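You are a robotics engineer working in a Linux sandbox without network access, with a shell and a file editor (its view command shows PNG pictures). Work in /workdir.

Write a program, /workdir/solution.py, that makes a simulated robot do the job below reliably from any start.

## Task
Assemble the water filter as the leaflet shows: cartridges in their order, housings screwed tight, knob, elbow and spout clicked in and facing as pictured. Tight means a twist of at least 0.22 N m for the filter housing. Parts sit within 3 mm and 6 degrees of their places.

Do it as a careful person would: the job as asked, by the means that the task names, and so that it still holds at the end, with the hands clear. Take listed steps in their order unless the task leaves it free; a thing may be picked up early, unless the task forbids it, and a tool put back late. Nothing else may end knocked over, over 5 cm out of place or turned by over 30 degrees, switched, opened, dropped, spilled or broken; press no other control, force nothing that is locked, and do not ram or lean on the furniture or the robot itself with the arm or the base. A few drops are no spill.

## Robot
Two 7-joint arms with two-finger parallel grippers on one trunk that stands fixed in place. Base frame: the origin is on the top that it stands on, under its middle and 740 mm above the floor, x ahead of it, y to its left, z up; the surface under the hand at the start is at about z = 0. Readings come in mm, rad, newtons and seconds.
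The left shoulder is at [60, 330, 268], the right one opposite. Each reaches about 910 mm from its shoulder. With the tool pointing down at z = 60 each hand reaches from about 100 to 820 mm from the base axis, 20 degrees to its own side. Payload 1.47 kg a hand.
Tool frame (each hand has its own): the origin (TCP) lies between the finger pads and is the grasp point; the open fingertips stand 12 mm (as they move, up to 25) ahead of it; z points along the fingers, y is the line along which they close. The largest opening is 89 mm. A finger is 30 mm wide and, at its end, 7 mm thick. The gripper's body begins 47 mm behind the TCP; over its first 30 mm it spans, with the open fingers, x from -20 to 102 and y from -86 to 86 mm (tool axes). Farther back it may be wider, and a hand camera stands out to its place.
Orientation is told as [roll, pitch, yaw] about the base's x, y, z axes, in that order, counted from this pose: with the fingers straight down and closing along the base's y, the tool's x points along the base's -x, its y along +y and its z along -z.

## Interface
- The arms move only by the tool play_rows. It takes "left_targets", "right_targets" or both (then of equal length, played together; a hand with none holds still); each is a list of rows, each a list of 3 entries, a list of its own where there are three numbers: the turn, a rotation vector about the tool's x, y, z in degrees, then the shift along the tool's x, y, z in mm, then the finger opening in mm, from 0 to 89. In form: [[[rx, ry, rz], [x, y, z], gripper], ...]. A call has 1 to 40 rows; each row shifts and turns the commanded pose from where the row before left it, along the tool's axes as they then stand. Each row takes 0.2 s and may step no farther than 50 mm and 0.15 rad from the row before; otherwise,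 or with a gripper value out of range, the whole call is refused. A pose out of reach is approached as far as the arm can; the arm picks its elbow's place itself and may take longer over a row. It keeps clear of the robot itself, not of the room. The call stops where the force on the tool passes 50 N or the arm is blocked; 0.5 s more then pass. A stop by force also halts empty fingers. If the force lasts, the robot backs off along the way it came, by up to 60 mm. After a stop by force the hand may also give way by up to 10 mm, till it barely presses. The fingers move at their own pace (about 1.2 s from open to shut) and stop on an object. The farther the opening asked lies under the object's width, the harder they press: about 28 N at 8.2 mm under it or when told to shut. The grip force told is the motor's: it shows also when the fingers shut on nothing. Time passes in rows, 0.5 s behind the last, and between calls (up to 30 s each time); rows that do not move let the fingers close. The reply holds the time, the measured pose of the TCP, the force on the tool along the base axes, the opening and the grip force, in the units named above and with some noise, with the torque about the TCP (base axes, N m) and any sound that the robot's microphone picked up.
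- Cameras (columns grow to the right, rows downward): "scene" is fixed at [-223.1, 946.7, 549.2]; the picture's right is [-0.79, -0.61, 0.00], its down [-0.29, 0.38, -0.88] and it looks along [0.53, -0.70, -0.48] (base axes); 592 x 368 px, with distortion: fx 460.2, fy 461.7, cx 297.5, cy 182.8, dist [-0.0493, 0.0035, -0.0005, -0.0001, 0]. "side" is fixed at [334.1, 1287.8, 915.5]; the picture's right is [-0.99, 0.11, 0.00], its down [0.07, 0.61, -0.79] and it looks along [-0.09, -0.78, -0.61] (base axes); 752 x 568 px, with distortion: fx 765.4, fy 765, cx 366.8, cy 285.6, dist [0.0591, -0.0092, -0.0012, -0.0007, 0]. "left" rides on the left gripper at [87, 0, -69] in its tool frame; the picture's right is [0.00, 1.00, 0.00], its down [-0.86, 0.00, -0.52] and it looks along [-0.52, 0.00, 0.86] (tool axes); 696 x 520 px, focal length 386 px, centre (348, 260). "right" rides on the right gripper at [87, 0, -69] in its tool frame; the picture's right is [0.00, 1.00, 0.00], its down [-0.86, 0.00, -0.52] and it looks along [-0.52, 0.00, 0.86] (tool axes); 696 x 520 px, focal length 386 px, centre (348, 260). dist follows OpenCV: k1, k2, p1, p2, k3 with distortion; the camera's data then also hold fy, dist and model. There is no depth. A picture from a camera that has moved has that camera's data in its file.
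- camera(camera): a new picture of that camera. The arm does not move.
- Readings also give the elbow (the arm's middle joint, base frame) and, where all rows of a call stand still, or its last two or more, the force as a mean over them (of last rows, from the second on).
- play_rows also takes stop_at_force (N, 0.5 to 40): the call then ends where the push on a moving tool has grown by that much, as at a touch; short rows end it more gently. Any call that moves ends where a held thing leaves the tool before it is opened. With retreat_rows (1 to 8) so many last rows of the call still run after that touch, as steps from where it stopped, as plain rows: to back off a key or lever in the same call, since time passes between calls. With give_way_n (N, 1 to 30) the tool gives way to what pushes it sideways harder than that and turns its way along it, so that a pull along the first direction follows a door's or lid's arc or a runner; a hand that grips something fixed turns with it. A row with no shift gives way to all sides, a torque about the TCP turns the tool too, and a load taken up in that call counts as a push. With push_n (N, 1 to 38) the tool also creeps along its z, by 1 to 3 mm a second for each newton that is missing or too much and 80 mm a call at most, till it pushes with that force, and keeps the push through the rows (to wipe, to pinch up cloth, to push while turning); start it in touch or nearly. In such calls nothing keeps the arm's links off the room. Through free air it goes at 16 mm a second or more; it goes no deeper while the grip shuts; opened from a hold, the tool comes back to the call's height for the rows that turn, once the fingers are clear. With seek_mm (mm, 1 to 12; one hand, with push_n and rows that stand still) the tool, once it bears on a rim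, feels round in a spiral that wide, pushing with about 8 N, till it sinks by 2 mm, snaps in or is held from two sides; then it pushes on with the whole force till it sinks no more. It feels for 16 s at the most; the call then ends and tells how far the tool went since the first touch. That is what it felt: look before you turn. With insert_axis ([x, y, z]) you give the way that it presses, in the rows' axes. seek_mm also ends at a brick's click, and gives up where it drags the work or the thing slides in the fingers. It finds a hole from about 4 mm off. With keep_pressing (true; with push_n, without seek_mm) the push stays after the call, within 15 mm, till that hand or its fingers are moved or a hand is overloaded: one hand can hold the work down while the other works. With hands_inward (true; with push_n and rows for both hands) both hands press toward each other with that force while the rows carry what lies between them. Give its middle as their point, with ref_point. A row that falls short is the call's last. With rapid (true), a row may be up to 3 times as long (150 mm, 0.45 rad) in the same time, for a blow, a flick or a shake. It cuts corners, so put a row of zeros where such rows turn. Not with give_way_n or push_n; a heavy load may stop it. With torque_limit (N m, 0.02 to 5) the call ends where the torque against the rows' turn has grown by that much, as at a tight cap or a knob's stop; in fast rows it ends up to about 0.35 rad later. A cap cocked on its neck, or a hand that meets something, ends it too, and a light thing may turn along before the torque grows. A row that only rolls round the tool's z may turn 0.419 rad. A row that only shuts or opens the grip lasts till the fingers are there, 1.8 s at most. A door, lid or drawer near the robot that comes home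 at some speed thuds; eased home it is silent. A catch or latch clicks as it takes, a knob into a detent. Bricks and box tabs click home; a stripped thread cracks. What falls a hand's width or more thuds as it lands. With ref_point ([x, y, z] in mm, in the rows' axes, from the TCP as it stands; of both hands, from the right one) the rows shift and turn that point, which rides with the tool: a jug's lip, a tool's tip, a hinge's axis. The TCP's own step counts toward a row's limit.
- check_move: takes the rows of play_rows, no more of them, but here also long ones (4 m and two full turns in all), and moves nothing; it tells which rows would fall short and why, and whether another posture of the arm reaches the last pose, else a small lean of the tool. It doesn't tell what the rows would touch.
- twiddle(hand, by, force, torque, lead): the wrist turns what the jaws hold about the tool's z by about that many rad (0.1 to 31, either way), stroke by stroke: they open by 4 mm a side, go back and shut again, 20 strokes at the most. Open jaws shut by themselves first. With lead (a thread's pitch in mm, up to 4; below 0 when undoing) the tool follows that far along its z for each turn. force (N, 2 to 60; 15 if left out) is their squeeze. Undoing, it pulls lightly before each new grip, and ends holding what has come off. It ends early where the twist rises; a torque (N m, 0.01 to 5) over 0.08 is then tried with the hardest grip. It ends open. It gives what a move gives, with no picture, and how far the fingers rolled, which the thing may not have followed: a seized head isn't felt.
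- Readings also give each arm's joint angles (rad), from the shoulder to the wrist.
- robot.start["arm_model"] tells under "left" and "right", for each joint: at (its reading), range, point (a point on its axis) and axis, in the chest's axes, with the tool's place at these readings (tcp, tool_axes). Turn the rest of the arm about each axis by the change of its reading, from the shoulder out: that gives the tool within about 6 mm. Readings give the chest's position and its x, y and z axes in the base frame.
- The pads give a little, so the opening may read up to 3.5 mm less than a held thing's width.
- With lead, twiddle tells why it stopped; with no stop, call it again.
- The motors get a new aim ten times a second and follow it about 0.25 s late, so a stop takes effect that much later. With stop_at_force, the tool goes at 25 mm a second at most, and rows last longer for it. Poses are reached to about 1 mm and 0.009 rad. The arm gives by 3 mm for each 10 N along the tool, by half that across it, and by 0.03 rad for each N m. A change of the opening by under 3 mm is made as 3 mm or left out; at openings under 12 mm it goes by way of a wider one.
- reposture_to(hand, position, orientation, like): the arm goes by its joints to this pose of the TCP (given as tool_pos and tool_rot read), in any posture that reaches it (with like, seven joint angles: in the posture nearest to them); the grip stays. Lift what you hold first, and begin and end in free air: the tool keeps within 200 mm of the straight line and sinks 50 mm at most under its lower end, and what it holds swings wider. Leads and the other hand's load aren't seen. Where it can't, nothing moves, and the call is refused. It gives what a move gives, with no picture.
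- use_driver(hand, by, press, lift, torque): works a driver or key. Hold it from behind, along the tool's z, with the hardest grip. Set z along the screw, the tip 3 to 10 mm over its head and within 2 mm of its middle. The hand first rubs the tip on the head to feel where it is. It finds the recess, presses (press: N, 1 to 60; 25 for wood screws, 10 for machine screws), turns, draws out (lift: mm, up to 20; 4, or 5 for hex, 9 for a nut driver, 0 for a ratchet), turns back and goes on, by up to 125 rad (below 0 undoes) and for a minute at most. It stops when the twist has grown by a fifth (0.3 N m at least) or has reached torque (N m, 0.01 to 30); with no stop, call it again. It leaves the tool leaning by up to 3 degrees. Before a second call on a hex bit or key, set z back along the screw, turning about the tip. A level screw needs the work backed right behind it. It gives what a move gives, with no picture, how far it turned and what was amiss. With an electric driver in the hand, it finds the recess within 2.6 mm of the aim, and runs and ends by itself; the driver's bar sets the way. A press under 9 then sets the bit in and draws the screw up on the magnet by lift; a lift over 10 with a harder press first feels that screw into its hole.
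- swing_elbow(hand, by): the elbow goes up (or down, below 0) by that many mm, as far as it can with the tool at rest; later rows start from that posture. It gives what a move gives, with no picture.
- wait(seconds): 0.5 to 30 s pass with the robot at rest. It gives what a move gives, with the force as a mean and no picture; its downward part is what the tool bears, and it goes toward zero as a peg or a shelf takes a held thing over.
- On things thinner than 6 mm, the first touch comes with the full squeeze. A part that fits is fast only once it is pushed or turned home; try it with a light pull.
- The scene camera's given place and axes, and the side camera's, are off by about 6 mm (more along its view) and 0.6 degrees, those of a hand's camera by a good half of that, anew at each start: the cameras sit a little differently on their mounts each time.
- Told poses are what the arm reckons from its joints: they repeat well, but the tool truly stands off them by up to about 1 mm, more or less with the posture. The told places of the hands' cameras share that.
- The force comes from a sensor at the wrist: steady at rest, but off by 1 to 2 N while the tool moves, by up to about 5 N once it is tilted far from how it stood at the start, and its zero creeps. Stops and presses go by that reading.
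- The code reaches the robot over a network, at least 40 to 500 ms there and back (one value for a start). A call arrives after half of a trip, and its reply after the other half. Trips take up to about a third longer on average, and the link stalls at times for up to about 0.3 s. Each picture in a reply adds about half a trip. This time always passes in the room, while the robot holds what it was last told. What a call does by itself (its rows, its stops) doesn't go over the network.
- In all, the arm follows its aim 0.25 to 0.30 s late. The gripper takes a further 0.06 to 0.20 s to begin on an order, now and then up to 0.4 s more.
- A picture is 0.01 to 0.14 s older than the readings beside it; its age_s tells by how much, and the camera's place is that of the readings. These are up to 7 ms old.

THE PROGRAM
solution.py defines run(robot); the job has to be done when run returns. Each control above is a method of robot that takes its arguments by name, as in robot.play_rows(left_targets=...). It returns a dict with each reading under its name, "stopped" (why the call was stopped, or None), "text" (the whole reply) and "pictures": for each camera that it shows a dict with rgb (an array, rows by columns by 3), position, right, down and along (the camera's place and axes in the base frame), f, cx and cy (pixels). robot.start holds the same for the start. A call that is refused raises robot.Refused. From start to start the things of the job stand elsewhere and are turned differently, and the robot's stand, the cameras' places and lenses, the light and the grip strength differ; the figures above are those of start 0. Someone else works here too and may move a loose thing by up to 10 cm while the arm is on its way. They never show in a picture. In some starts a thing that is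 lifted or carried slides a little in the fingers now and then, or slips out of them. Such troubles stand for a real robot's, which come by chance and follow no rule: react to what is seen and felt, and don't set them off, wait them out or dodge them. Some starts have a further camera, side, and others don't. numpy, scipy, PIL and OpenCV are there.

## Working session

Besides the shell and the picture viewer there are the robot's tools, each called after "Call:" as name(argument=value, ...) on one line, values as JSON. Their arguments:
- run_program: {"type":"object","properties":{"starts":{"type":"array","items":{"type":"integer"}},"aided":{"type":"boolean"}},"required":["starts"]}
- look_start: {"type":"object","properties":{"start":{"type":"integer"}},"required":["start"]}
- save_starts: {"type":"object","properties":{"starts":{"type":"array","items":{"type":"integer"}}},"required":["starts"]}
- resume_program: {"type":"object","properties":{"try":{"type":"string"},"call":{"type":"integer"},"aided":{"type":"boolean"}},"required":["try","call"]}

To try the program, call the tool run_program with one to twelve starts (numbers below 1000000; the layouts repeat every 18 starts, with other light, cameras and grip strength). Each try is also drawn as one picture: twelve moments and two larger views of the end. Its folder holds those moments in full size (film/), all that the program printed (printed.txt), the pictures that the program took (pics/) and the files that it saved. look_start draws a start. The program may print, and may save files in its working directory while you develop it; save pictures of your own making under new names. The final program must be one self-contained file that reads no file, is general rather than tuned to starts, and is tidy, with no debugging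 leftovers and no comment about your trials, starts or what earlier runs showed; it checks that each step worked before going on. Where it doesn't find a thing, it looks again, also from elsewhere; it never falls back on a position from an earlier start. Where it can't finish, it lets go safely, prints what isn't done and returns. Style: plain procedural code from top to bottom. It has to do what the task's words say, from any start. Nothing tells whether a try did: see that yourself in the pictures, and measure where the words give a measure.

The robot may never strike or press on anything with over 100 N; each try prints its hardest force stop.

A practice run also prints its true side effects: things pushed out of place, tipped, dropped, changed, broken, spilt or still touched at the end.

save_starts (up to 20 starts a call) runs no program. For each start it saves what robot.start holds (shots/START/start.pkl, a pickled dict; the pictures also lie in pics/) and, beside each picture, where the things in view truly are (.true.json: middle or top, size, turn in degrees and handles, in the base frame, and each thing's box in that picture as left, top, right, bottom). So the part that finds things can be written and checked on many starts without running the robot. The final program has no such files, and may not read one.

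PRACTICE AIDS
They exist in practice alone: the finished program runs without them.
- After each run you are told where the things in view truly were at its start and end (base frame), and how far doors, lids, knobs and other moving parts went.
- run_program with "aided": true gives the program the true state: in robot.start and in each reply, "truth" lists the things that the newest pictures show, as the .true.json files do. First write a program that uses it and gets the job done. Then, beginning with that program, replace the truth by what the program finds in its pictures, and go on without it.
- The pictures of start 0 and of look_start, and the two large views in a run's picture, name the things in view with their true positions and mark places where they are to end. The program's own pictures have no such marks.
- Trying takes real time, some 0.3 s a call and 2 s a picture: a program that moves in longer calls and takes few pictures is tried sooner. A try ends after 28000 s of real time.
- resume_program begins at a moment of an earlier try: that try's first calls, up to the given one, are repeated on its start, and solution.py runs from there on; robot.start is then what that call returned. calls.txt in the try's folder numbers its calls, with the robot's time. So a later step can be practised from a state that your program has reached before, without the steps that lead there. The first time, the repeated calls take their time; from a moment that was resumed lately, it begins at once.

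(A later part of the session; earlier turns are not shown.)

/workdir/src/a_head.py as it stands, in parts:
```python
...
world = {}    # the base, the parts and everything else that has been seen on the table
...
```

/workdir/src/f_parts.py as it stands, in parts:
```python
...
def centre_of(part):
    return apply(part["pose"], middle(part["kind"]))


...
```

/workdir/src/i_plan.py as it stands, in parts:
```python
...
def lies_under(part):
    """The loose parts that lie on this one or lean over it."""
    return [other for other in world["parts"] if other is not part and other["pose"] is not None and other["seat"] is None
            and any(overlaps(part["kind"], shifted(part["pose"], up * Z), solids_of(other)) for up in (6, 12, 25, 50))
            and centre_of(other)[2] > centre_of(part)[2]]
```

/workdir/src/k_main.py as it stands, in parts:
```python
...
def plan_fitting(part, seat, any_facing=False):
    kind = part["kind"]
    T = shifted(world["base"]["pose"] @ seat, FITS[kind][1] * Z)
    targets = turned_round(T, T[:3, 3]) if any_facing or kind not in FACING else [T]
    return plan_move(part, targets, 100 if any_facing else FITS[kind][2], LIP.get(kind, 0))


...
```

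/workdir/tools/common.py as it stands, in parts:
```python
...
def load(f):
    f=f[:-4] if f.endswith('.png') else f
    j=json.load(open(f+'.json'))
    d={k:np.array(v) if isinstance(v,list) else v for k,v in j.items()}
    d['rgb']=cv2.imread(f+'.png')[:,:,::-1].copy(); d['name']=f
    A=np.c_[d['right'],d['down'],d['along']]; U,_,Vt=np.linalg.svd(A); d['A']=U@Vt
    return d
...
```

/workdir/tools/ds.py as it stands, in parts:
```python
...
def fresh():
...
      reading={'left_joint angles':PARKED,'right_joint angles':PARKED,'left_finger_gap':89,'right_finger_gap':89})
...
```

```bash
cd /workdir && cat src/j_work.py src/k_main.py; cat tools/t12.py; cat dev/rec.py
```

```text
# ---------------------------------------------------------------- taking and leaving parts

# For each part, heights over its seat: where it may first touch, and where it rests before it is pressed, screwed or
# dropped home; and how far the hand may lean as it puts the part there.
CARTRIDGE_FIT = (27, 0, 45)
FITS = {"ring": (21, 19, 0), "white cartridge": CARTRIDGE_FIT, "black cartridge": CARTRIDGE_FIT,
        "orange cartridge": CARTRIDGE_FIT, "cap": (7, 0, 30), "housing": (87, 10, 0), "knob": (11, 1.5, 15),
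        "cup": (6, 0, 30), "elbow": (14.5, 1.5, 15), "spout": (15, 1, 15)}
FEELERS = [np.zeros(3)] + [spin(Z, 360 * k / count + 30) @ X * radius for radius, count in ((0.8, 6), (1.6, 10)) for k in range(count)]
THREAD_PITCH = 3
TIGHT = 0.33


def tilt_between(T, other):
    return np.degrees(np.arccos(np.clip(T[:3, 2] @ other[:3, 2], -1, 1)))


def look_again(part, views):
    """Brings a loose part's pose up to date from close pictures, or marks it as lost."""
    kind, was, others = part["kind"], part["pose"], other_solids(part)
    askew = 3 < tilt_between(was, np.eye(4)) % 90 < 87
    T, sure, _ = confirm(views, kind, was, [3, 3, 2, 4, 4, 5] if askew else [3, 3, 0.5, 0.7, 0.7, 5], others)
    note("look_again", kind, sure, apply(T - was, middle(kind)), tilt_between(T, was))
    if sure < 0.5:
        here = centre_of(part)[:2]
        found = find(views, kind, here - 130, here + 130, others, 1, [was])
        if found and found[0][0] > max(sure + 0.1, 0.42):
            sure, T = found[0]
            part["pose"] = T
            raise Trouble(f"the {kind} has moved")
    if sure < 0.3:
        lose(part, centre_of(part))
        raise Trouble(f"the {kind} is not where it was")
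    part["pose"] = T


def check_load(hand):
    part = bot["held"][hand]
    if part and opening(hand) < 0.8 * part["width"] - 2.5 + 0.1 * part["width"] * (part["width"] > 30):
        bot["held"][hand] = None
        lose(part, tool_pose(hand)[:3, 3])
        raise Trouble(f"the {part['kind']} slipped out of the {hand} hand")


def take(part, plan):
    """Looks at the part from just above it, comes down round it, grips it and lifts it clear."""
    hand, kind, width = plan["hand"], part["kind"], plan["width"]
    _, q, way, part["pose"] = plan["take"]
    if not bring(hand, q, way[0]):
        raise Trouble(f"the {hand} arm has no clear way to the {kind}")
    set_grip(hand, wide_for(kind, width))
    look_again(part, [snap(hand)])
    back, tool, lifted = way_at(kind, part["pose"], plan["in_hand"], way[2][2, 3] - way[1][2, 3])
    if tool_gap([back, (back + tool) / 2, tool], hand_balls(wide_for(kind, width)), part) < -1:
        raise Trouble(f"there is no room round the {kind}")
    move(hand, back)
    near = tool + (back - tool) * 0.06
    blocked = move(hand, near, 5, touch=5)
    if not blocked and kind == "ring":
        move(hand, shifted(tool, -2.5 * Z), 0.8, touch=2)
    elif blocked or move(hand, tool, 2, touch=4) and np.linalg.norm((tool_pose(hand) - tool)[:3, 3]) > 2.5:
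        move(hand, back)
        raise Trouble(f"the fingers met something on their way to the {kind}")
    set_grip(hand, width - 10 if width > 22 else 0)
    note("grip", kind, opening(hand), (tool_pose(hand) - tool)[:3, 3])
    if abs(opening(hand) - width + 0.7) > 3:
        set_grip(hand, wide_for(kind, width))
        move(hand, back)
        raise Trouble(f"the fingers did not close on the {kind}")
    in_hand = shifted(plan["in_hand"], (inverse(tool_pose(hand)) @ tool)[:3, 3] * [1, 0, 1])
    part.update(home=plan["take"], pose=None, in_hand=in_hand, width=width)
    bot["held"][hand] = part
    nudge(hand, 18 * Z, 5)
    move(hand, lifted, 15)
    check_load(hand)


def measure_load(hand, view):
    """Finds how the part sits in the hand, for it may have slid or tipped between the fingers."""
    part = bot["held"][hand]
    pinch = view["tool"] @ pose(None, (fingertip(part["width"]) - 8) * Z)
    was = view["tool"] @ part["in_hand"]
    T, sure, _ = confirm([view], part["kind"], was, [1, 0.4, 0.4, 0.5, 0.6, 1], about=pinch, widths=(2, 1, 0.6, 0.4))
    first = sure
    for drop, tip in product((0, 5, 10), (0, 9, -9, 18, -18)):
        start = shifted(pinch @ pose(spin(Y, tip)) @ inverse(pinch) @ was, -drop * Z)
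        other, other_sure, _ = confirm([view], part["kind"], start, [3, 0.5, 3, 1.5, 6, 2], about=pinch, widths=(4, 2, 1, 0.6, 0.4))
        if other_sure > max(sure, first + 0.07):
            T, sure = other, other_sure
        if sure > 0.55:
            break
    change = inverse(pinch) @ T @ inverse(was) @ pinch
    note("in hand", part["kind"], first, sure, change[:3, 3], np.degrees(Rotation.from_matrix(change[:3, :3]).as_rotvec()))
    if sure > 0.25:
        part["in_hand"] = inverse(view["tool"]) @ T


def tool_for(hand, T):
    """The tool's pose that brings the held part into this pose. A round part may be turned in any way about its axis."""
    part = bot["held"][hand]
    tool = T @ inverse(part["in_hand"])
    if part["kind"] not in FACING and abs(T[2, 2]) > 0.9:
        tool = pose(spin(Z, heading(bot["aim"][hand][:3, 1]) - heading(tool[:3, 1])), T[:3, 3]) @ pose(None, -T[:3, 3]) @ tool
    return tool


def has_room(hand, tool):
    part = bot["held"][hand]
    balls = hand_balls(part["width"] + 9)
    return (tool_gap([tool], balls, part) > -2 and (apply(tool, balls[:, :3])[:, 2] - balls[:, 3]).min() > -2.5
            and follow(hand, joints(hand), tool)[1][0])


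def carry(hand, leg):
    if not bring(hand, leg[1], leg[2][0]):
        raise Trouble(f"the {hand} arm has no clear way with the {bot['held'][hand]['kind']}")
    check_load(hand)


def let_go(hand, T):
    """Opens the fingers round a part that now rests in this pose, and draws back."""
    part = bot["held"][hand]
    set_grip(hand, 15 if part["kind"] == "ring" else part["width"] + 10)
    part["pose"], bot["held"][hand] = T, None
    play(hand, still(2))
    back = unit(0.6 * Z - bot["aim"][hand][:3, 2])
    nudge(hand, 30 * back, 6)
    nudge(hand, 90 * back)


def put_down(hand, leg):
    """Sets the held part down on the table, or back where it came from, feeling for the touch."""
    part, (_, _, way, T) = bot["held"][hand], leg
    carry(hand, leg)
    measure_load(hand, snap(hand))
    tool = tool_for(hand, T)
    if not has_room(hand, tool):
        tool = way[1]
        T = tool @ part["in_hand"]
    move(hand, pose(tool[:3, :3], [*tool[:2, 3], bot["aim"][hand][2, 3]]))
    if part["kind"] in FACING and T[2, 2] > 0.9:
        if not move(hand, shifted(tool, 20 * Z), 5, touch=5):
            feel_in(hand, tool, 18, 3)
    elif not move(hand, shifted(tool, 8 * Z), 5, touch=4):
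        move(hand, shifted(tool, -12 * Z), 1, touch=2.5)
    check_load(hand)
    note("put down", part["kind"], (tool_pose(hand) - tool)[:3, 3])
    let_go(hand, T)


def feel_in(hand, tool, height, slack):
    """Lowers the held part from this height over the pose till it rests, feeling round where it sticks at a rim."""
    for count, off in enumerate(FEELERS):
        move(hand, shifted(tool, off + height * Z), 3)
        note("  over", (tool_pose(hand) - shifted(tool, off + height * Z))[:3, 3])
        move(hand, shifted(tool, off - 4 * Z), 1.2, touch=3)
        check_load(hand)
        left = tool_pose(hand)[2, 3] - tool[2, 3]
        note("  felt", count, off, left, (tool_pose(hand) - tool)[:3, 3])
        if left < slack:
            return True
        height = left + 2.5
    return False


def put_on_base(hand, leg):
    """Carries the held part over its place, aims by a picture of both, and lowers it till it rests. Gives its pose."""
    part, base = bot["held"][hand], world["base"]
    kind, (entry, rest, _) = part["kind"], FITS[part["kind"]]
    on_base = inverse(base["pose"]) @ leg[3]
    carry(hand, leg)
    for height in (entry - rest + 12, entry - rest + 3):
        view = snap(hand)
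        check_load(hand)
        measure_load(hand, view)
        refit_base([view])
        T = base["pose"] @ on_base
        if kind == "cap":
            T = pose(T[:3, :3], cartridge_top([view], T) - 6.4 * Z)
        tool = tool_for(hand, T)
        note("aim", kind, (T - leg[3])[:3, 3], (tool - leg[2][1])[:3, 3])
        if not has_room(hand, tool):
            raise Trouble(f"the {kind} has slid too far in the fingers")
        move(hand, pose(tool[:3, :3], [*tool[:2, 3], max(bot["aim"][hand][2, 3], tool[2, 3] + height)]))
        if move(hand, shifted(tool, height * Z), 5, touch=4):
            raise Trouble(f"the {kind} met something over its place")
    if not feel_in(hand, tool, height, 2.5):
        raise Trouble(f"the {kind} does not go in")
    return T


def cartridge_top(views, T):
    """The middle of the top of the cartridge under this pose."""
    part = min((part for part in world["parts"] if "cartridge" in part["kind"] and part["seat"] is not None),
               key=lambda part: np.linalg.norm((part["pose"] - T)[:2, 3]))
    others = other_solids(part) + held_solids()
    fit, sure, _ = confirm(views, part["kind"], part["pose"], [0.4, 0.4, 0.3, 1, 1, 0.1], others, part["pose"], (2, 1, 0.6, 0.4))
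    note("cartridge top", sure, apply(fit - part["pose"], 85.4 * Z))
    return apply(fit if sure > 0.25 else part["pose"], 85.4 * Z)


def click_in(hand):
    """Presses the held part straight down, harder and harder, till it clicks."""
    for force in (17, 23, 30):
        play(hand, still(4), push_n=force, insert_axis=(-bot["aim"][hand][2, :3]).tolist())
        note("  press", force, tool_pose(hand)[:3, 3], bot["reading"][hand + "_ft_force"], bot["reading"]["text"].split("\n")[-2:])
        bot["aim"][hand] = tool_pose(hand)
        if heard("snap", "click"):
            return True
    return False


def screw_on(hand, seat):
    """Takes a new grip on the housing, square to its neck, and turns it till it is tight."""
    set_grip(hand, 62)
    height = seat[2, 3] + FITS["housing"][1] + 70 + fingertip(51)
    move(hand, pose(tool_turn(heading(-bot["aim"][hand][:3, 0])), [*seat[:2, 3], height]), 3)
    for attempt in range(3):
        bot["reading"] = bot["robot"].twiddle(hand=hand, by=22, force=20, torque=TIGHT, lead=THREAD_PITCH)
        bot["aim"][hand], bot["grip"][hand] = tool_pose(hand), opening(hand)
        note("  twiddle", tool_pose(hand)[:3, 3], bot["reading"]["text"].split("\n")[-3:])
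        if "rose to the torque" in bot["reading"]["text"]:
            return True
    return False


def is_seated(part, seat, views):
    """Whether the pictures show the part in its seat. Its pose becomes what they show."""
    kind = part["kind"]
    refit_base(views)
    T = world["base"]["pose"] @ seat
    fit, sure, _ = confirm(views, kind, T, [1, 1, 2, 2, 2, 4], other_solids(part), widths=(3, 1.5, 0.8, 0.5))
    off = apply(fit - T, middle(kind))
    turned = np.degrees(np.arccos(np.clip(fit[:3, 0] @ T[:3, 0], -1, 1))) if kind in FACING else 0
    note("seated?", kind, sure, off, tilt_between(fit, T), turned)
    good = sure > 0.35 and np.linalg.norm(off) < 2.3 and max(tilt_between(fit, T), turned) < 4.5
    part["pose"] = T if good else fit
    return good


# ---------------------------------------------------------------- the job

def seat_at(place, height, facing=0):
    return pose(spin(Z, facing), [*place, height])


# The leaflet's steps in their order: each part and its pose on the base.
STEPS = ([("ring", seat_at(neck, PLATE)) for neck in NECKS]
         + [(colour + " cartridge", seat_at(neck, PLATE)) for colour, neck in zip(("white", "black", "orange"), NECKS)]
         + [("cap", seat_at(neck, 111)) for neck in NECKS]
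         + [("housing", seat_at(neck, 36)) for neck in NECKS]
         + [("knob", seat_at(SHAFT, 38)), ("cup", seat_at(DRIP_RING, PLATE)),
            ("elbow", seat_at(INLET, 48, 90)), ("spout", seat_at(OUTLET, 34, 180))])


def plan_fitting(part, seat, any_facing=False):
    kind = part["kind"]
    T = shifted(world["base"]["pose"] @ seat, FITS[kind][1] * Z)
    targets = turned_round(T, T[:3, 3]) if any_facing or kind not in FACING else [T]
    return plan_move(part, targets, 100 if any_facing else FITS[kind][2], LIP.get(kind, 0))


def fit(part, seat, plan):
    """Takes the part, puts it in its seat, makes it fast and checks it."""
    hand, kind = plan["hand"], part["kind"]
    take(part, plan)
    T = put_on_base(hand, plan["leave"])
    fast = True
    if kind == "housing":
        fast = screw_on(hand, world["base"]["pose"] @ seat)
    elif kind in ("knob", "elbow", "spout"):
        fast = click_in(hand)
    let_go(hand, T)
    set_grip(hand, 89)
    if not is_seated(part, seat, [snap(hand)]) or not fast:
        raise Trouble(f"the {kind} is not home")
    part["seat"] = seat


def restage(part, seat):
    """Stands a part up, or brings it to a better spot, from where it can be fitted. Tells whether there was a way."""
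    kind, was = part["kind"], part["pose"]
    if kind in FACING and np.linalg.norm((was - world["base"]["pose"] @ seat)[:2, 3]) > 5:
        plan = plan_fitting(part, seat, any_facing=True)
        if plan:
            take(part, plan)
            let_go(plan["hand"], put_on_base(plan["hand"], plan["leave"]))
            return True
    if kind in FACING or was[2, 2] < -0.5 and kind not in ("ring",) and "cartridge" not in kind:
        return put_aside(part, spin(X, 90 * np.sign(was[2, 1] + 0.01)) if kind in FACING else ROLLED)
    for spot in free_spots(part):
        targets = resting_at(kind, UPRIGHT, spot)
        plan = plan_move(part, targets)
        part["pose"] = targets[0]
        plan = plan if plan and plan_fitting(part, seat) else None
        part["pose"] = was
        if plan:
            take(part, plan)
            put_down(plan["hand"], plan["leave"])
            return True
    return False


def put_aside(part, turn=None):
    """Lays a part on a free spot, resting as it does now unless another way is given. Tells whether there was a way."""
    if turn is None:
        turn = max(rests(part["kind"]), key=lambda rest: rest[2] @ part["pose"][2, :3])
        if part["kind"] in FACING and turn[2, 2] > 0.5:
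            return False
    for spot in free_spots(part)[:4]:
        plan = plan_move(part, resting_at(part["kind"], turn, spot))
        if plan:
            take(part, plan)
            put_down(plan["hand"], plan["leave"])
            return True
    return False


def advance(kind, seat):
    """Does the next thing that brings such a part nearer to this seat."""
    loose = [part for part in world["parts"] if part["seat"] is None]
    for part in loose:
        if part["pose"] is None and part["last"] is not None and not search(part):
            part["last"] = None
    place = (world["base"]["pose"] @ seat)[:3, 3]
    ours = [part for part in loose if part["kind"] == kind]
    seen = sorted((part for part in ours if part["pose"] is not None), key=lambda part: np.linalg.norm((centre_of(part) - place)[:2]))
    others = [part for part in loose if part["kind"] != kind and part["pose"] is not None]
    if not seen:
        for other in others:
            if other["kind"] not in ("ring", "spout") and centre_of(other)[2] > middle(other["kind"])[2] * (other["pose"][2, 2] > 0.9) + 12 * (other["pose"][2, 2] < 0.9) + 1 and other["kind"] != "housing":
                ours[0]["last"] = centre_of(other)[:2]
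                if put_aside(other):
                    return
        if not search(ours[0]):
            raise Trouble(f"no {kind} is to be seen")
        return
    free = [part for part in seen if not lies_under(part)]
    for part in free:
        plan = plan_fitting(part, seat)
        if plan:
            return fit(part, seat, plan)
    for part in free:
        if restage(part, seat):
            return
    near = sorted(((np.linalg.norm((centre_of(other) - centre_of(part))[:2]), k) for k, other in enumerate(others) for part in seen))
    for distance, k in near[:4]:
        if distance < 150 and put_aside(others[k]):
            return
    raise Trouble(f"no hand can get at the {kind}")


def recover():
    """Gets the hands free and up after a trouble: what is still held goes back to where it came from."""
    for hand in HANDS:
        try:
            check_load(hand)
        except Trouble as trouble:
            print(trouble)
        try:
            part = bot["held"][hand]
            bot["aim"][hand] = tool_pose(hand)
            balls = riding_balls(hand)
            low = (apply(tool_pose(hand), balls[:, :3])[:, 2] - balls[:, 3]).min()
            if low < 150:
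                nudge(hand, (150 - low) * Z, 8)
            if part:
                put_down(hand, part["home"])
        except Trouble as trouble:
            print(trouble)


def install(kind, seat):
    for attempt in range(14):
        if any(part["seat"] is seat for part in world["parts"]):
            return True
        try:
            advance(kind, seat)
        except Trouble as trouble:
            print(trouble)
            world["unrest"] += 0.7
            recover()
    return any(part["seat"] is seat for part in world["parts"])


def run(robot):
    begin(robot)
    survey()
    for kind, seat in STEPS:
        world["unrest"] = 0
        if not install(kind, seat):
            print(f"Not done: the {kind} and all that follows it.")
            break
    for hand in HANDS:
        park(hand)
# offline planning over the recorded layouts
exec(open('/workdir/tools/ds.py').read())
def note(*a): pass
def take(part,plan):
    w=plan['take'][2][1]; l=plan['leave'][2][1]
    print('  ',part['kind'][:6],plan['hand'][0],'%.1f'%plan['cost'],'lean %.0f>%.0f'%tuple(np.degrees(np.arccos(-x[2,2])) for x in(w,l)),end=';') if VERB else 0
    global LAST; LAST=part; C.append(plan['cost'])
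    bot['reading'][plan['hand']+'_joint angles']=plan['leave'][1]; bot['reading'][other_hand(plan['hand'])+'_joint angles']=PARKED
def put_down(hand,leg): LAST['pose']=leg[3]
def put_on_base(hand,leg): return leg[3]
def let_go(hand,T): LAST['pose']=T
def fit(part,seat,plan): take(part,plan); part.update(pose=world['base']['pose']@seat,seat=seat)
def search(part): return False
def recover(): pass
VERB=len(sys.argv)>2
for n in sys.argv[1].split(','):
    W=pickle.load(open('view/world_%s.pkl'%n,'rb')); fresh(); world.update(W['world']); world['base']=world['parts'][0]; C=[]
    for p in world['parts']: p.update(seat=None,last=None)
    world['base']['seat']=np.eye(4); t0=time.time()
    for kind,seat in STEPS:
        world['unrest']=0
        for k in range(4):
            if any(p['seat'] is seat for p in world['parts']): break
            try: advance(kind,seat)
            except (Trouble,IndexError) as e: print(n,'TROUBLE',e); break
    print('\n' if VERB else '',n,'moves',len(C),'max cost %.1f'%max(C),'time %.0f'%(time.time()-t0))


# ================================================================ dev only
import pickle, time, sys
np.set_printoptions(precision=1, suppress=True, linewidth=200)
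LOG = {"views": [], "truth": []}
_snap = snap
class Spy:
    def __init__(s, r): s.r = r; s.n = 0; s.start = r.start; s.Refused = r.Refused; s.truth = r.start.get("truth", [])
    def __getattr__(s, k):
        f = getattr(s.r, k)
        def g(**kw):
            s.n += 1
            try: out = f(**kw)
            except s.r.Refused as e:
                print('  REFUSED', k, str(e)[:200]); raise
            if k == 'camera': s.truth = out.get("truth", [])
            return out
        return g
def snap(hand):
    v = _snap(hand)
    v["call"] = bot["robot"].n
    LOG["views"].append({**{k: x for k, x in v.items() if k != "rgb"}, "truth": bot["robot"].truth, "tag": LOG.get("tag")})
    pickle.dump(LOG, open("log.pkl", "wb"))
    return v
```

```bash
cd /workdir && cat src/e_fit.py src/g_find.py; cat tools/ds.py; cat tools/build.sh
```

```text
# ---------------------------------------------------------------- fitting shapes to pictures

def camera_pose(view):
    return view["told"] @ bot["mount"][view["hand"]]


def pixels(view, points):
    """Where points, given in the camera's axes, lie in the picture."""
    return view["f"] * points[..., :2] / np.maximum(points[..., 2:], 1) + view["centre"]


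def sample(image, places, order=1):
    return ndimage.map_coordinates(image, [places[..., 1], places[..., 0]], order=order, cval=0)


def clear_of_robot(view):
    """1 for the pixels that no part of the robot covers."""
    if "unmasked" not in view:
        clear = np.ones(view["rgb"].shape[:2], np.uint8)
        to_camera = inverse(camera_pose(view))
        ring = np.array([[np.cos(a), np.sin(a)] for a in np.arange(12) * np.pi / 6])

        def outlines(centres, radii):
            centres = apply(to_camera, centres)
            across = unit(np.cross(centres, Y + 1e-3))
            both = np.stack([across, unit(np.cross(centres, across))], 1)
            return centres[:, None] + (radii[:, None, None] + 1) * (ring @ both)

        shapes = []
        for hand, q in view["joints"].items():
            centres, radii = arm_balls(hand, q, BODY_BALLS[:0] if hand == view["hand"] else hand_balls(89))
            shapes += list(outlines(centres[0], 1.1 * radii))
        for finger in np.split(hand_balls(view["gap"])[len(BODY_BALLS):], 2):
            rims = outlines(apply(view["tool"], finger[:, :3]), finger[:, 3] - 1.5)
            shapes += [rims[:-6].reshape(-1, 3), rims[-11:].reshape(-1, 3)]
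        for shape in shapes:
            if shape[:, 2].min() > 10:
                cv2.fillConvexPoly(clear, cv2.convexHull(pixels(view, shape).round().astype(np.int32)), 0)
        view["unmasked"] = clear
    return view["unmasked"]


def hidden(eye, points, solids, shrink=0.3):
    """Which of the points lie behind one of the solids."""
    behind = np.zeros(len(points), bool)
    for T, half, bore, _ in solids:
        start, way = (eye - T[:3, 3]) @ T[:3, :3], (points - eye) @ T[:3, :3] + 1e-9
        ends = np.sort([(half - shrink - start) / way, (shrink - half - start) / way], axis=0)
        enter, leave = np.maximum(ends[0].max(1), 0), np.minimum(ends[1].min(1), 1)
        if bore is not None and (enter < leave).any():
            square = (way[:, :2] ** 2).sum(1)
            middle = -way[:, :2] @ start[:2] / square
            miss = start[:2] @ start[:2] - middle ** 2 * square
            outer, inner = (np.sqrt(np.maximum(r * r - miss, 0) / square) for r in (half[0] - shrink, bore + shrink))
            enter, leave = np.maximum(enter, middle - outer), np.minimum(leave, middle + outer)
            leave[(middle - inner < enter) & (leave < middle + inner) & (bore > 0)] = 0
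        behind |= (enter < leave) & (half.min() > shrink)
    return behind


def edges_of(solids, eye, spacing):
    """Points along the solids' edges and outlines as seen from the eye, and the edges' directions there."""
    points, along = [np.zeros((0, 3))], [np.zeros((0, 3))]
    for T, half, bore, paint in solids:
        lines = []
        if paint is None:
            continue
        if bore is None:
            for axis, a, b in ((np.roll([1, 0, 0], k), np.roll([0, 1, 0], k), np.roll([0, 0, 1], k)) for k in range(3)):
                lines += [((i * a + j * b) * half, axis * half) for i in (-1, 1) for j in (-1, 1)]
        else:
            for radius in filter(None, (half[0], bore)) if paint != "chrome" else ():
                angles = np.linspace(0, 2 * np.pi, int(np.clip(6.3 * radius / spacing, 10, 64)), endpoint=False)
                circle = np.c_[np.cos(angles), np.sin(angles), 0 * angles]
                for z in (half[2], -half[2])[:1 + (half[2] > 0.5)]:
                    points.append(apply(T, radius * circle + z * Z))
                    along.append(np.cross(Z, circle) @ T[:3, :3].T)
            local = apply(inverse(T), eye)
            if np.hypot(*local[:2]) > 1.2 * half[0]:
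                aside = np.degrees(np.arccos(half[0] / np.hypot(*local[:2])))
                lines += [(spin(Z, heading(local) + s * aside) @ X * half[0], half[2] * Z) for s in (-1, 1)]
        for middle, arm in lines:
            count = int(min(40, 2 * np.linalg.norm(arm) / spacing))
            points.append(apply(T, middle + np.linspace(-1, 1, count + 2)[1:-1, None] * arm))
            along.append(np.tile(unit(T[:3, :3] @ arm), (count, 1)))
    return np.vstack(points), np.vstack(along)


def find_edges(view, solids, T, others, width):
    """Looks for the edges of the solids, posed T in the camera's axes, up to so many pixels across each.

    Gives the points on the solids, the pixels found for them, the directions across and the contrast.
    """
    eye = inverse(T)[:3, 3]
    points, along = edges_of(solids, eye, 3 * np.linalg.norm(eye) / view["f"])
    seen = apply(T, points)
    places = pixels(view, seen)
    across = unit((pixels(view, apply(T, points + 0.1 * along)) - places)[:, ::-1] * [1, -1])
    keep = (seen[:, 2] > 20) & np.all([sample(clear_of_robot(view), places + s * (width + 2) * across, 0) for s in (-1, 0, 1)], 0)
    keep[keep] = ~hidden(eye, points[keep], solids) & ~hidden(camera_pose(view)[:3, 3], apply(camera_pose(view), seen[keep]), others, -1)
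    points, places, across = points[keep], places[keep], across[keep]
    if not keep.any():
        return points, places, across, np.zeros(0)
    if "tone" not in view:
        view["tone"] = cv2.GaussianBlur(np.log(view["rgb"].astype(np.float32) + 25), (0, 0), 0.7)
    steps = np.arange(-width - 1, width + 1.1, 0.5)
    grid = places[:, None, None] + steps[:, None, None] * across[:, None, None] + [[-1], [0], [1]] * (across[:, None, None, ::-1] * [1, -1])
    grid = grid.reshape(len(points), -1, 2).astype(np.float32)
    profile = cv2.remap(view["tone"], grid, None, cv2.INTER_CUBIC).reshape(len(points), -1, 3, 3).mean(2)
    slope = profile[:, 2:] - profile[:, :-2]
    slope = np.sqrt(slope.mean(2) ** 2 + 4 * slope.var(2))
    before, here, after = slope[:, :-2], slope[:, 1:-1], slope[:, 2:]
    peaks = np.where((here >= before) & (here >= after), here, 0)
    rows, best = np.arange(len(points)), (np.sqrt(peaks) * np.exp(-0.7 * (steps[2:-2] / width) ** 2)).argmax(1)
    before, here, after = before[rows, best], here[rows, best], after[rows, best]
    offset = steps[2:-2][best] + np.clip(0.25 * (after - before) / np.maximum(2 * here - before - after, 1e-6), -0.5, 0.5)
    return points, places + offset[:, None] * across, across, peaks[rows, best]


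def fit_edges(views, solids, poses_for, spread, widths, others=()):
    """Finds the values, each about its spread in size, for which poses_for(values) lays the solids on the pictures' edges.

    The search narrows through the widths (mm). Also tells for each point on the solids' edges whether it is borne out.
    """
    values, spread = np.zeros(len(spread)), np.array(spread, float)

    def misses(trial):
        return np.concatenate([((pixels(view, apply(T, points)) - places) * across).sum(1)
                               for view, T, (points, places, across, _) in zip(views, poses_for(trial), found)])

    for width in widths:
        poses = poses_for(values)
        spans = [np.clip(np.round(2 * width * view["f"] / np.linalg.norm(apply(T, solids[0][0][:3, 3]))) / 2, 1.5, 18)
                 for view, T in zip(views, poses)]
        found = [find_edges(view, solids, T, others, span) for view, T, span in zip(views, poses, spans)]
        contrast = np.concatenate([edges[3] for edges in found])
        span = np.repeat(spans, [len(edges[3]) for edges in found])
        start, miss = values, misses(values)
        J = np.array([misses(values + step) - miss for step in np.diag(0.01 * spread)]).T * 100
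        for scale in np.geomspace(span, 0.2 * span + 0.2, 8):
            left = miss + J @ ((values - start) / spread)
            weight = np.clip((contrast - 0.01) / 0.05, 0, 1) / (1 + (left / scale) ** 2) ** 2 / (2 + scale ** 2)
            values = values - spread * np.linalg.solve(J.T * weight @ J + np.eye(len(values)), J.T @ (weight * left) + values / spread)
    return values, (abs(misses(values)) < 0.9) & (contrast > 0.025)


def small_move(values):
    """The pose for a shift (mm) and a rotation vector (degrees)."""
    return pose(Rotation.from_rotvec(np.radians(values[3:6])).as_matrix(), values[:3])


def fit_pose(views, solids, T, spread, widths=(5, 3, 1.5, 0.8, 0.5), others=(), about=None):
    """Refines a pose by a shift and a turn of this spread, in the axes of a frame (the room's, at the thing, if none)."""
    about = pose(None, apply(T, sum(bounds(solids)) / 2)) if about is None else about
    rest, cameras = inverse(about) @ T, [inverse(camera_pose(view)) @ about for view in views]
    values, borne = fit_edges(views, solids, lambda v: [C @ small_move(v) @ rest for C in cameras], spread, widths, others)
    return about @ small_move(values) @ rest, borne


# ---------------------------------------------------------------- finding things by their paint

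# Each paint under white light: the ends of a line in (log red/green, log blue/green), how far from that line
# it may lie, and the range of its log brightness (0 is white plastic in full light).
PAINTS = {
    "table": ((0.21, -0.12), (0.38, -0.41), 0.075, -1.65, -0.3),
    "red": ((0.7, -0.12), (1.5, -0.16), 0.14, -3, 1),
    "orange": ((0.52, -0.48), (0.72, -0.9), 0.08, -3, 1),
    "green": ((-0.3, -0.26), (-1.1, -0.72), 0.14, -3, 1),
    "blue": ((-0.2, 0.33), (-0.8, 0.65), 0.15, -3, 1),
    "clear": ((-0.17, 0.13), (0.06, -0.04), 0.06, -1.8, 1),
    "white": ((0, 0), (0.05, -0.09), 0.06, -1.15, 2),
    "black": ((0, 0.03), (0.08, -0.08), 0.1, -5, -1.1),
    "glossy": ((0, 0.03), (0.3, -0.3), 0.13, -5, -1.35),
    "metal": ((0, 0), (0.1, -0.13), 0.07, -1.6, 2),
    "chrome": ((0, 0), (0.14, -0.18), 0.07, -1.6, 2)}
TABLE_TINT = np.array([0.33, -0.31, -1.0], np.float32)


def tints(view):
    red, green, blue = cv2.split(np.log(cv2.GaussianBlur(view["rgb"].astype(np.float32), (0, 0), 0.8) + 4))
    return np.dstack([red - green, blue - green, (red + green + blue) / 3])


def balance(views):
    """Takes each camera's colour cast from the wood of the table."""
    for hand in {view["hand"] for view in views}:
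        seen = np.vstack([tints(view)[::4, ::4].reshape(-1, 3) for view in views if view["hand"] == hand])
        bot["cast"][hand] = np.median(seen[(seen[:, 0] > 0.1) & (seen[:, 0] - seen[:, 1] > 0.25)], 0) - TABLE_TINT
    for view in views:
        for known in [*PAINTS, "wood"]:
            view.pop(known, None)


def paint_map(view, paint):
    """How well each pixel fits this paint, from 0 to 255."""
    if paint not in view:
        a, b, tolerance, darkest, brightest = PAINTS[paint]
        tint = tints(view) - bot["cast"][view["hand"]]
        off, line = tint[..., :2] - np.float32(a), np.float32(b) - np.float32(a)
        off -= np.clip(off @ line / (line @ line), 0, 1)[..., None] * line
        chroma = np.clip(1.5 - np.hypot(off[..., 0], off[..., 1]) / tolerance, 0, 1)
        light = np.clip(0.5 + 4 * np.minimum(tint[..., 2] - darkest, brightest - tint[..., 2]), 0, 1)
        view[paint] = (255 * chroma * light).astype(np.uint8)
    return view[paint]


def paint_share(views, solids, T, others=()):
    """How well the pictures show the paints of the solids in this pose, from 0 to 1."""
    solids, shares = placed(solids, T), []
    for paint in {solid[3] for solid in solids} - {None}:
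        points = np.vstack([inner_points(solid) for solid in solids if solid[3] == paint])
        covers = [solid for solid in solids if solid[3] not in (paint, None)] + list(others)
        for view in views:
            local = apply(inverse(camera_pose(view)), points)
            shown = (sample(clear_of_robot(view), pixels(view, local), 0) > 0) & (local[:, 2] > 20)
            shown &= ~hidden(camera_pose(view)[:3, 3], points, covers)
            shares += list(sample(paint_map(view, paint), pixels(view, local[shown]), 0) / 255)
    return sum(shares) / max(len(shares), 6)


def level_image(view, image, height, corner, shape, cell):
    """The picture laid onto a grid of cells at this height."""
    eye = camera_pose(view)
    if height > eye[2, 3] - 30:
        return np.zeros(shape, image.dtype)
    to_camera = eye[:3, :3].T @ np.c_[cell * Y, cell * X, [corner[0] + cell / 2, corner[1] + cell / 2, height] - eye[:3, 3]]
    lens = np.array([[view["f"], 0, view["centre"][0]], [0, view["f"], view["centre"][1]], [0, 0, 1]])
    return cv2.warpPerspective(image, lens @ to_camera, tuple(shape[::-1]), flags=cv2.INTER_LINEAR | cv2.WARP_INVERSE_MAP)


def template(kind, rest):
    """Points on top of a resting part, and others just round it that must not show its paint: (pose, points, paints, weights)."""
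    low, high = bounds(placed(SHAPES[kind], pose(rest)))
    T = pose(rest, -np.r_[(low + high)[:2] / 2, low[2]])
    solids = [solid for solid in placed(SHAPES[kind], T) if solid[3]]
    step = 5.0 if kind == "base" else 1.5
    grid = lattice(bounds(solids)[0] - [7 * step, 7 * step, 0], bounds(solids)[1] + [7 * step, 7 * step, 0], step)
    owner = np.zeros(grid.shape[:3], int)
    for number, solid in enumerate(solids, 1):
        owner[distance_to(grid.reshape(-1, 3), [solid]).reshape(owner.shape) < 0.2] = number
    top = owner.shape[2] - 1 - (owner[..., ::-1] > 0).argmax(2)
    away, (i, j) = ndimage.distance_transform_edt(~owner.any(2), return_indices=True)
    heights = grid[i, j, top[i, j], 2]
    points = np.dstack([grid[..., 0, :2], ndimage.grey_closing(heights, 31) if kind == "cup" else heights]).reshape(-1, 3)
    paints = np.array([solid[3] for solid in solids])[owner[i, j, top[i, j]] - 1].ravel()
    inside, beside = away.ravel() == 0, (away.ravel() > 2) & (away.ravel() < 6)
    chosen = []
    for paint in sorted(set(paints)):
        own = inside & (paints == paint)
        off = ndimage.distance_transform_edt(~own.reshape(away.shape)).ravel()
        for zone, sign in ((own, 1), (beside & (off < off[beside].min() + 4), -1)):
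            pool = np.random.default_rng(0).permutation(np.flatnonzero(zone))[:36]
            chosen += [(points[k], paint, sign * np.sqrt(own.sum()) / len(pool)) for k in pool]
    points, paints, weights = map(np.array, zip(*chosen))
    return T, points, paints, weights / np.maximum(weights, 0).sum()


def overlaps(kind, T, solids):
    points = np.vstack([inner_points(solid) for solid in placed(SHAPES[kind], T)])
    return (distance_to(points, solids) < -1).mean() > 0.08


def proposals(views, kind, ways, low, high, floors, known, count):
    """For each way of resting, the poses in a rectangle and apart from the known solids where the template fits best."""
    cell, border = (5.0, 44) if kind == "base" else (2.5, 40)
    size = np.ceil((np.array(high) - low) / cell).astype(int)
    grid = (np.array(low) - border * cell, tuple(size + 2 * border), cell)
    counts, shares, found, least = {}, {}, [], 1.3 if len(views) > 4 else 1

    def share(paint, height):
        if height not in counts:
            counts[height] = sum(level_image(view, clear_of_robot(view), height, *grid).astype(np.float32) for view in views)
        if (paint, height) not in shares:
            total = sum(level_image(view, paint_map(view, paint) * clear_of_robot(view), height, *grid).astype(np.float32) for view in views)
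            shares[paint, height] = (total / 255 / np.maximum(counts[height], least)) ** (1.5 if paint == "chrome" else 3)
        return shares[paint, height]

    for rest in ways:
        if (kind, rest.tobytes()) not in world["templates"]:
            world["templates"][kind, rest.tobytes()] = template(kind, rest)
        T, points, paints, weights = world["templates"][kind, rest.tobytes()]
        yaws = range(0, 180, {"base": 4, "spout": 7}.get(kind, 12)) if kind in FACING or abs(rest[2, 2]) < 0.5 else [0]
        peaks = []
        for floor in floors:
            best, best_yaw = np.full(size, -1.0, np.float32), np.zeros(size)
            for yaw in yaws:
                score = np.zeros(size, np.float32)
                steps = np.round(points @ spin(Z, yaw).T / cell).astype(int) + border
                for (i, j, _), z, paint, weight in zip(steps, points[:, 2], paints, weights):
                    score += np.float32(weight) * share(paint, 4 * round((z + floor) / 4))[i:i + size[0], j:j + size[1]]
                best_yaw[score > best] = yaw
                np.maximum(best, score, out=best)
            peaks += [(best[i, j], best_yaw[i, j], [*(low + (np.array([i, j]) + 0.5) * cell), floor])
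                      for i, j in np.argwhere((best == ndimage.maximum_filter(best, 9)) & (best > 0.12))]
        poses = (pose(spin(Z, yaw), place) @ T for _, yaw, place in sorted(peaks, reverse=True)[:60])
        found += islice((T for T in poses if not overlaps(kind, T, known)), count)
    return found


def views_of(views, point, count=6):
    """The views that show this point, the nearest first."""
    local = [apply(inverse(camera_pose(view)), [point]) for view in views]
    shown = [(np.linalg.norm(p), k) for k, p in enumerate(local)
             if p[0, 2] > 20 and sample(clear_of_robot(views[k]), pixels(views[k], p), 0)[0]]
    return [views[k] for _, k in sorted(shown)[:count]]


def confirm(views, kind, T, spread, others=(), about=None, widths=(5, 3, 1.5, 0.8, 0.5)):
    """Fits a part to the pictures from this pose on. Gives the pose, how sure it is (0 to 1) and how much was seen."""
    T, borne = fit_pose(views, SHAPES[kind], T, spread, widths, others, about)
    painted = paint_share(views, SHAPES[kind], T, others) / (0.4 if kind in ("spout", "cup") else 0.75)
    return T, borne.sum() / max(len(borne), 30) * min(1, painted), len(borne) / len(views)


def apart(kind, T, other):
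    return np.linalg.norm(apply(T - other, middle(kind))[:2]) > (45 if kind == "spout" else 22)


def sightings(views, kind, ways, low, high, floors, known, count):
    """The places in a rectangle where the pictures show such a part apart from the known solids, as (sureness, pose)."""
    spread = [3, 3, 0.5, 1, 1, 5] if len(floors) == 1 else [3, 3, 3, 8, 8, 8]
    fitted, found = [], []
    for T in proposals(views, kind, ways, low, high, floors, known + world["fixed"], count + 3):
        near = views_of(views, apply(T, middle(kind)))
        close = [solid for solid in known if np.linalg.norm((solid[0] - T)[:2, 3]) < 150 + solid[1].max()]
        for yaw in ((0, -4, 4) if kind == "spout" else (0,)) if near else ():
            fit, sure, seen = confirm(near, kind, pose(spin(Z, yaw) @ T[:3, :3], T[:3, 3]), spread, close)
            fitted.append((fit, sure * (0.8 if len(near) == 1 and len(views) > 4 else 1), seen))
            if sure < 0.25:
                break
    for T, sure, seen in sorted(fitted, key=lambda fit: (0.25 - fit[1]) * fit[2]):
        if sure > 0.3 and all(apart(kind, T, other) for _, other in found):
            found.append((sure, T))
    return sorted(found, key=lambda sighting: -sighting[0])


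def find(views, kind, low, high, known, count, like=None):
    """Up to so many sightings of a part: resting like this pose or, failing that, in any way and also on other things."""
    found = []
    if like is not None:
        ways = [rest for rest in rests(kind) if any(abs(rest[2, 2] - T[2, 2]) < 0.6 for T in like)]
        found = sightings(views, kind, ways, low, high, [bounds(placed(SHAPES[kind], like[0]))[0][2]], known, count)[:count]
    if len(found) < count or found[-1][0] < 0.52:
        for sure, T in sightings(views, kind, rests(kind), low, high, [0, 11, PLATE], known, count):
            rivals = [k for k, (_, other) in enumerate(found) if not apart(kind, T, other)]
            if all(sure > found[k][0] + 0.1 for k in rivals):
                found = [sighting for k, sighting in enumerate(found) if k not in rivals] + [(sure - 0.1 * bool(like), T)]
    return sorted((sighting for sighting in found if sighting[0] > 0.3), key=lambda sighting: -sighting[0])[:count]


def as_laid_out(kind):
    """The poses, bar place and yaw, in which such parts are laid out for the job."""
    if kind == "elbow":
        return [pose(spin(X, 90), 8.5 * Z)]
    return [pose(None, {"ring": 11, "spout": 10}.get(kind, 0) * Z)] + [pose(ROLLED)] * (kind == "housing")


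def calibrate(hand, views, base):
    """Finds how a hand's camera sits on its mount, from pictures of the base. Gives the base's pose and how sure it is."""
    views = views_of([view for view in views if view["hand"] == hand], apply(base, [0, 0, PLATE]), 9)

    def poses_for(values):
        T = base @ small_move([*values[6:8], 0, 0, 0, values[8]])
        return [inverse(shifted(view["told"], off) @ small_move(values[:6])) @ T for view, off in zip(views, values[9:].reshape(-1, 3))]

    spread = np.r_[5, 5, 5, 0.5, 0.5, 0.5, 10, 10, 3, np.full(3 * len(views), 0.3)]
    values, borne = fit_edges(views, SHAPES["base"], poses_for, spread, (14, 10, 6, 4, 3, 2, 1.5, 1))
    bot["mount"][hand] = small_move(values[:6])
    return base @ small_move([*values[6:8], 0, 0, 0, values[8]]), borne.mean()


def free_of_things(views, height):
    """The map's cells at this height through which a picture shows the table's wood."""
    for view in views:
        if "wood" not in view:
            view["wood"] = (cv2.GaussianBlur(paint_map(view, "table"), (0, 0), 2.5) > 170) * clear_of_robot(view)
    return sum(level_image(view, view["wood"], height, MAP_CORNER, MAP_SHAPE[:2], FIELD_CELL) for view in views) > 0


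def map_table(views):
    """Keeps the arms within the table as far as it has been seen, for it may end at a wall. Gives its near edge."""
    low, high = np.percentile(map_cells()[ndimage.binary_opening(free_of_things(views, 0), np.ones((3, 3)))], [0.2, 99.8], axis=0)
    world["walls"] = np.array([np.minimum(world["walls"][0], low), np.maximum(world["walls"][1], high)])
    return low[0]


def map_clutter(views):
    """Finds how high other things than the parts may stand on the table."""
    free = np.dstack([free_of_things(views, level * FIELD_CELL + 1) for level in range(MAP_SHAPE[2])])
    heights = np.where(free.any(2), free.argmax(2), MAP_SHAPE[2]) * FIELD_CELL
    heights = ndimage.grey_closing(np.minimum(heights, unknown_heights()), (3, 3))
    heights[map_cells()[..., 0] < map_table(views) + 20] = 0
    world["heights"] = heights
    strike_from_clutter(world["fixed"] + [solid for part in world["parts"] for solid in solids_of(part)])


def strike_from_clutter(solids):
    cells, heights = map_cells().reshape(-1, 2), world["heights"].copy()
    filled = [(T, half, bore and 0, paint) for T, half, bore, paint in solids]
    beside = np.min([distance_to(np.c_[cells, np.full(len(cells), z)], filled) for z in (10, 25, 90)], 0) < 14
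    heights[beside.reshape(heights.shape)] = 0
    set_heights(ndimage.grey_opening(heights, (2, 2)))


import sys,glob,pickle,time,os,json
import numpy as np
np.set_printoptions(precision=2,suppress=True,linewidth=200)
for f in sorted(glob.glob('/workdir/src/[a-z]_*.py')): exec(compile(open(f).read(),f,'exec'))
def loadrun(d):
    L=pickle.load(open(d+'/log.pkl','rb'))
    files=sorted(f for f in glob.glob(d+'/pics/*.png') if not os.path.basename(f).startswith('000_'))
    by={int(os.path.basename(f).split('_')[0]):f for f in files}
    for k,v in enumerate(L['views']):
        f=files[k] if len(files)==len(L['views']) else by[v['call']]
        v['rgb']=cv2.imread(f)[:,:,::-1].copy(); v['file']=f
    return L
TPL={}
def fresh():
    bot.update(held={h:None for h in HANDS},grip={h:89 for h in HANDS},cast={},mount={h:np.eye(4) for h in HANDS},shoulder={'left':np.array([60,330,267.9]),'right':np.array([60,-330,267.9])},
      reading={'left_joint angles':PARKED,'right_joint angles':PARKED,'left_finger_gap':89,'right_finger_gap':89})
    world.clear(); world.update(parts=[],templates=TPL,chance=np.random.default_rng(0),unrest=0,fixed=stand_solids(),walls=np.array([[-400.0,-560],[680,560]]))
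def gam(i,g=0.65): return (255*(np.clip(i,0,255)/255.)**g).astype(np.uint8)
def sheet(ims,cols,out='view/a.png',scale=1):
    h=max(i.shape[0] for i in ims); w=max(i.shape[1] for i in ims)
    ims=[np.pad(i if i.ndim==3 else np.dstack([i]*3),((0,h-i.shape[0]),(0,w-i.shape[1]),(0,0))) for i in ims]
    ims+=[ims[0]*0]*(-len(ims)%cols)
    S=np.vstack([np.hstack(ims[i:i+cols]) for i in range(0,len(ims),cols)])
    if scale!=1: S=cv2.resize(S,None,fx=scale,fy=scale,interpolation=cv2.INTER_AREA if scale<1 else cv2.INTER_CUBIC)
    cv2.imwrite('/workdir/'+out,S[:,:,::-1])
RUNS=['/workdir/runs/013_start0']+sorted(glob.glob('/workdir/runs/015_start*'),key=lambda s:int(s.split('start')[-1]))
def truth0(L):
    T={}
    for v in L['views']:
        if v['tag'] in('survey','cal'):
            for t in v['truth']: T[(t['name'],tuple(np.round(np.array(t['centre'])/4)))]=t
    out=[]
    for t in T.values():
        if not any(o['name']==t['name'] and np.linalg.norm(np.subtract(o['centre'],t['centre']))<5 for o in out): out.append(t)
    return out
def draw(v,solids,T,others=(),box=None,scale=2,width=1.5,im=None,col=None):
    C=inverse(camera_pose(v))@T
    P,pl,ac,st=find_edges(v,solids,C,others,width); uv=pixels(v,apply(C,P))
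    if im is None:
        im=gam(v['rgb']); im=np.where(clear_of_robot(v)[...,None],im,im//2+np.array([0,40,40],np.uint8)).astype(np.uint8)
        im=cv2.resize(im,None,fx=scale,fy=scale,interpolation=cv2.INTER_CUBIC)
    for q,p,s in zip(uv,pl,st):
        good=np.linalg.norm(q-p)<0.9 and s>0.025
        cv2.circle(im,tuple((((q+.5)*scale-.5)*16).astype(int).tolist()),12,col or((0,255,0) if good else (255,0,0)),-1,cv2.LINE_AA,4)
    if box:
        c=(uv.mean(0) if len(uv) else pixels(v,C[:3,3]))*scale; im=cv2.getRectSubPix(im,(box,box),(float(c[0]),float(c[1])))
    return im
KIND={'sealing ring':'ring','sediment cartridge':'white cartridge','carbon cartridge':'black cartridge','mineral cartridge':'orange cartridge','cartridge cap':'cap','filter housing':'housing','drip cup':'cup','inlet elbow':'elbow','filter spout':'spout','filter base':'base'}
def tposes(t):
    k=KIND[t['name']]; c=np.array(t['centre'],float); y=t['yaw']; z0=t['foot_top_z'][0]
    if k=='base': return [pose(spin(Z,y+90),[*c[:2],0])]
    if k=='spout': R=spin(Z,y-90); return [pose(R,[*(c-30*R[:,0])[:2],10])]
    if k=='elbow':
        out=[]
        for s in (1,-1):
          for f in (0,180):
            x=spin(Z,y+f)@X; z=s*np.cross(Z,x); R=np.c_[x,np.cross(z,x),z]; out.append(pose(R,c+[0,0,.3]-R@[8.75,0,6.25]))
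        return out
    if t['tilt']>60:
        R=spin(Z,y)@spin(Y,90); return [pose(R,[*(c-R[:,2]*t['size'][2]/2)[:2],{'housing':25.5}.get(k,15.6)])]
    return [pose(None,[*c[:2],11 if k=='ring' else 0])]
def setcal(d):
    x,B=pickle.load(open('/workdir/view/cal.pkl','rb'))[d]
    for k,h in enumerate(HANDS): bot['mount'][h]=small_move(x[6*k:6*k+6])
    return B
#!/bin/sh
# build.sh [dev file]: joins the pieces into solution.py
cd /workdir
cat src/[a-z]_*.py $1 > solution.py
```

```bash
cd /workdir && cat > tools/t13.py <<'EOF'
exec(open('/workdir/tools/ds.py').read())
def note(*a): pass
n=sys.argv[1]
W=pickle.load(open('view/world_%s.pkl'%n,'rb')); fresh(); world.update(W['world']); world['base']=world['parts'][0]
for p in world['parts']: p.update(seat=None,last=None)
world['base']['seat']=np.eye(4)
for p in world['parts']: print(p['kind'], None if p['pose'] is None else (centre_of(p), p['pose'][2,2].round(2)))
ring=[p for p in world['parts'] if p['kind']=='ring'][0]
print('under',[o['kind'] for o in lies_under(ring)])
_bw=best_way
def best_way(hand,part,poses,in_hand,gap,taking,rise):
    t=time.time(); r=_bw(hand,part,poses,in_hand,gap,taking,rise)
    print(hand,len(poses),gap,taking,round(rise),None if r is None else round(r[0],2),'%.2f s'%(time.time()-t))
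    return r
print(plan_fitting(ring,STEPS[0][1]))
EOF
python tools/t13.py 0
```

```text
base (array([245.24, 194.97,  28.1 ]), np.float64(1.0))
ring (array([253.75, 472.41,  13.8 ]), np.float64(1.0))
ring (array([170.73, 473.46,  13.62]), np.float64(1.0))
ring (array([ 87.87, 474.47,  13.48]), np.float64(1.0))
housing (array([  71.04, -108.14,   25.45]), np.float64(0.01))
housing (array([416.51, 145.46,  26.15]), np.float64(-0.0))
housing (array([ 488.28, -120.82,   25.91]), np.float64(0.0))
orange cartridge (array([ 16.25, 471.6 ,  42.87]), np.float64(1.0))
black cartridge (array([420.88, 600.16,  42.78]), np.float64(1.0))
white cartridge (array([324.54, 411.82,  42.93]), np.float64(1.0))
elbow (array([354.3 , 134.26,   8.53]), np.float64(0.0))
cap (array([412.64, 352.53,   5.17]), np.float64(1.0))
cap (array([387.62, 286.84,   5.13]), np.float64(1.0))
cap (array([135.39, 229.18,   4.86]), np.float64(1.0))
knob (array([392.87, 469.53,  10.43]), np.float64(1.0))
cup (array([367.05,  11.3 ,  10.56]), np.float64(1.0))
spout (array([ 327.41, -146.04,   87.73]), np.float64(1.0))
under []
left 24 22 True 108 0.7 0.27 s
left 24 21.3 False 68 None 0.03 s
right 24 22 True 108 None 0.03 s
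None
```

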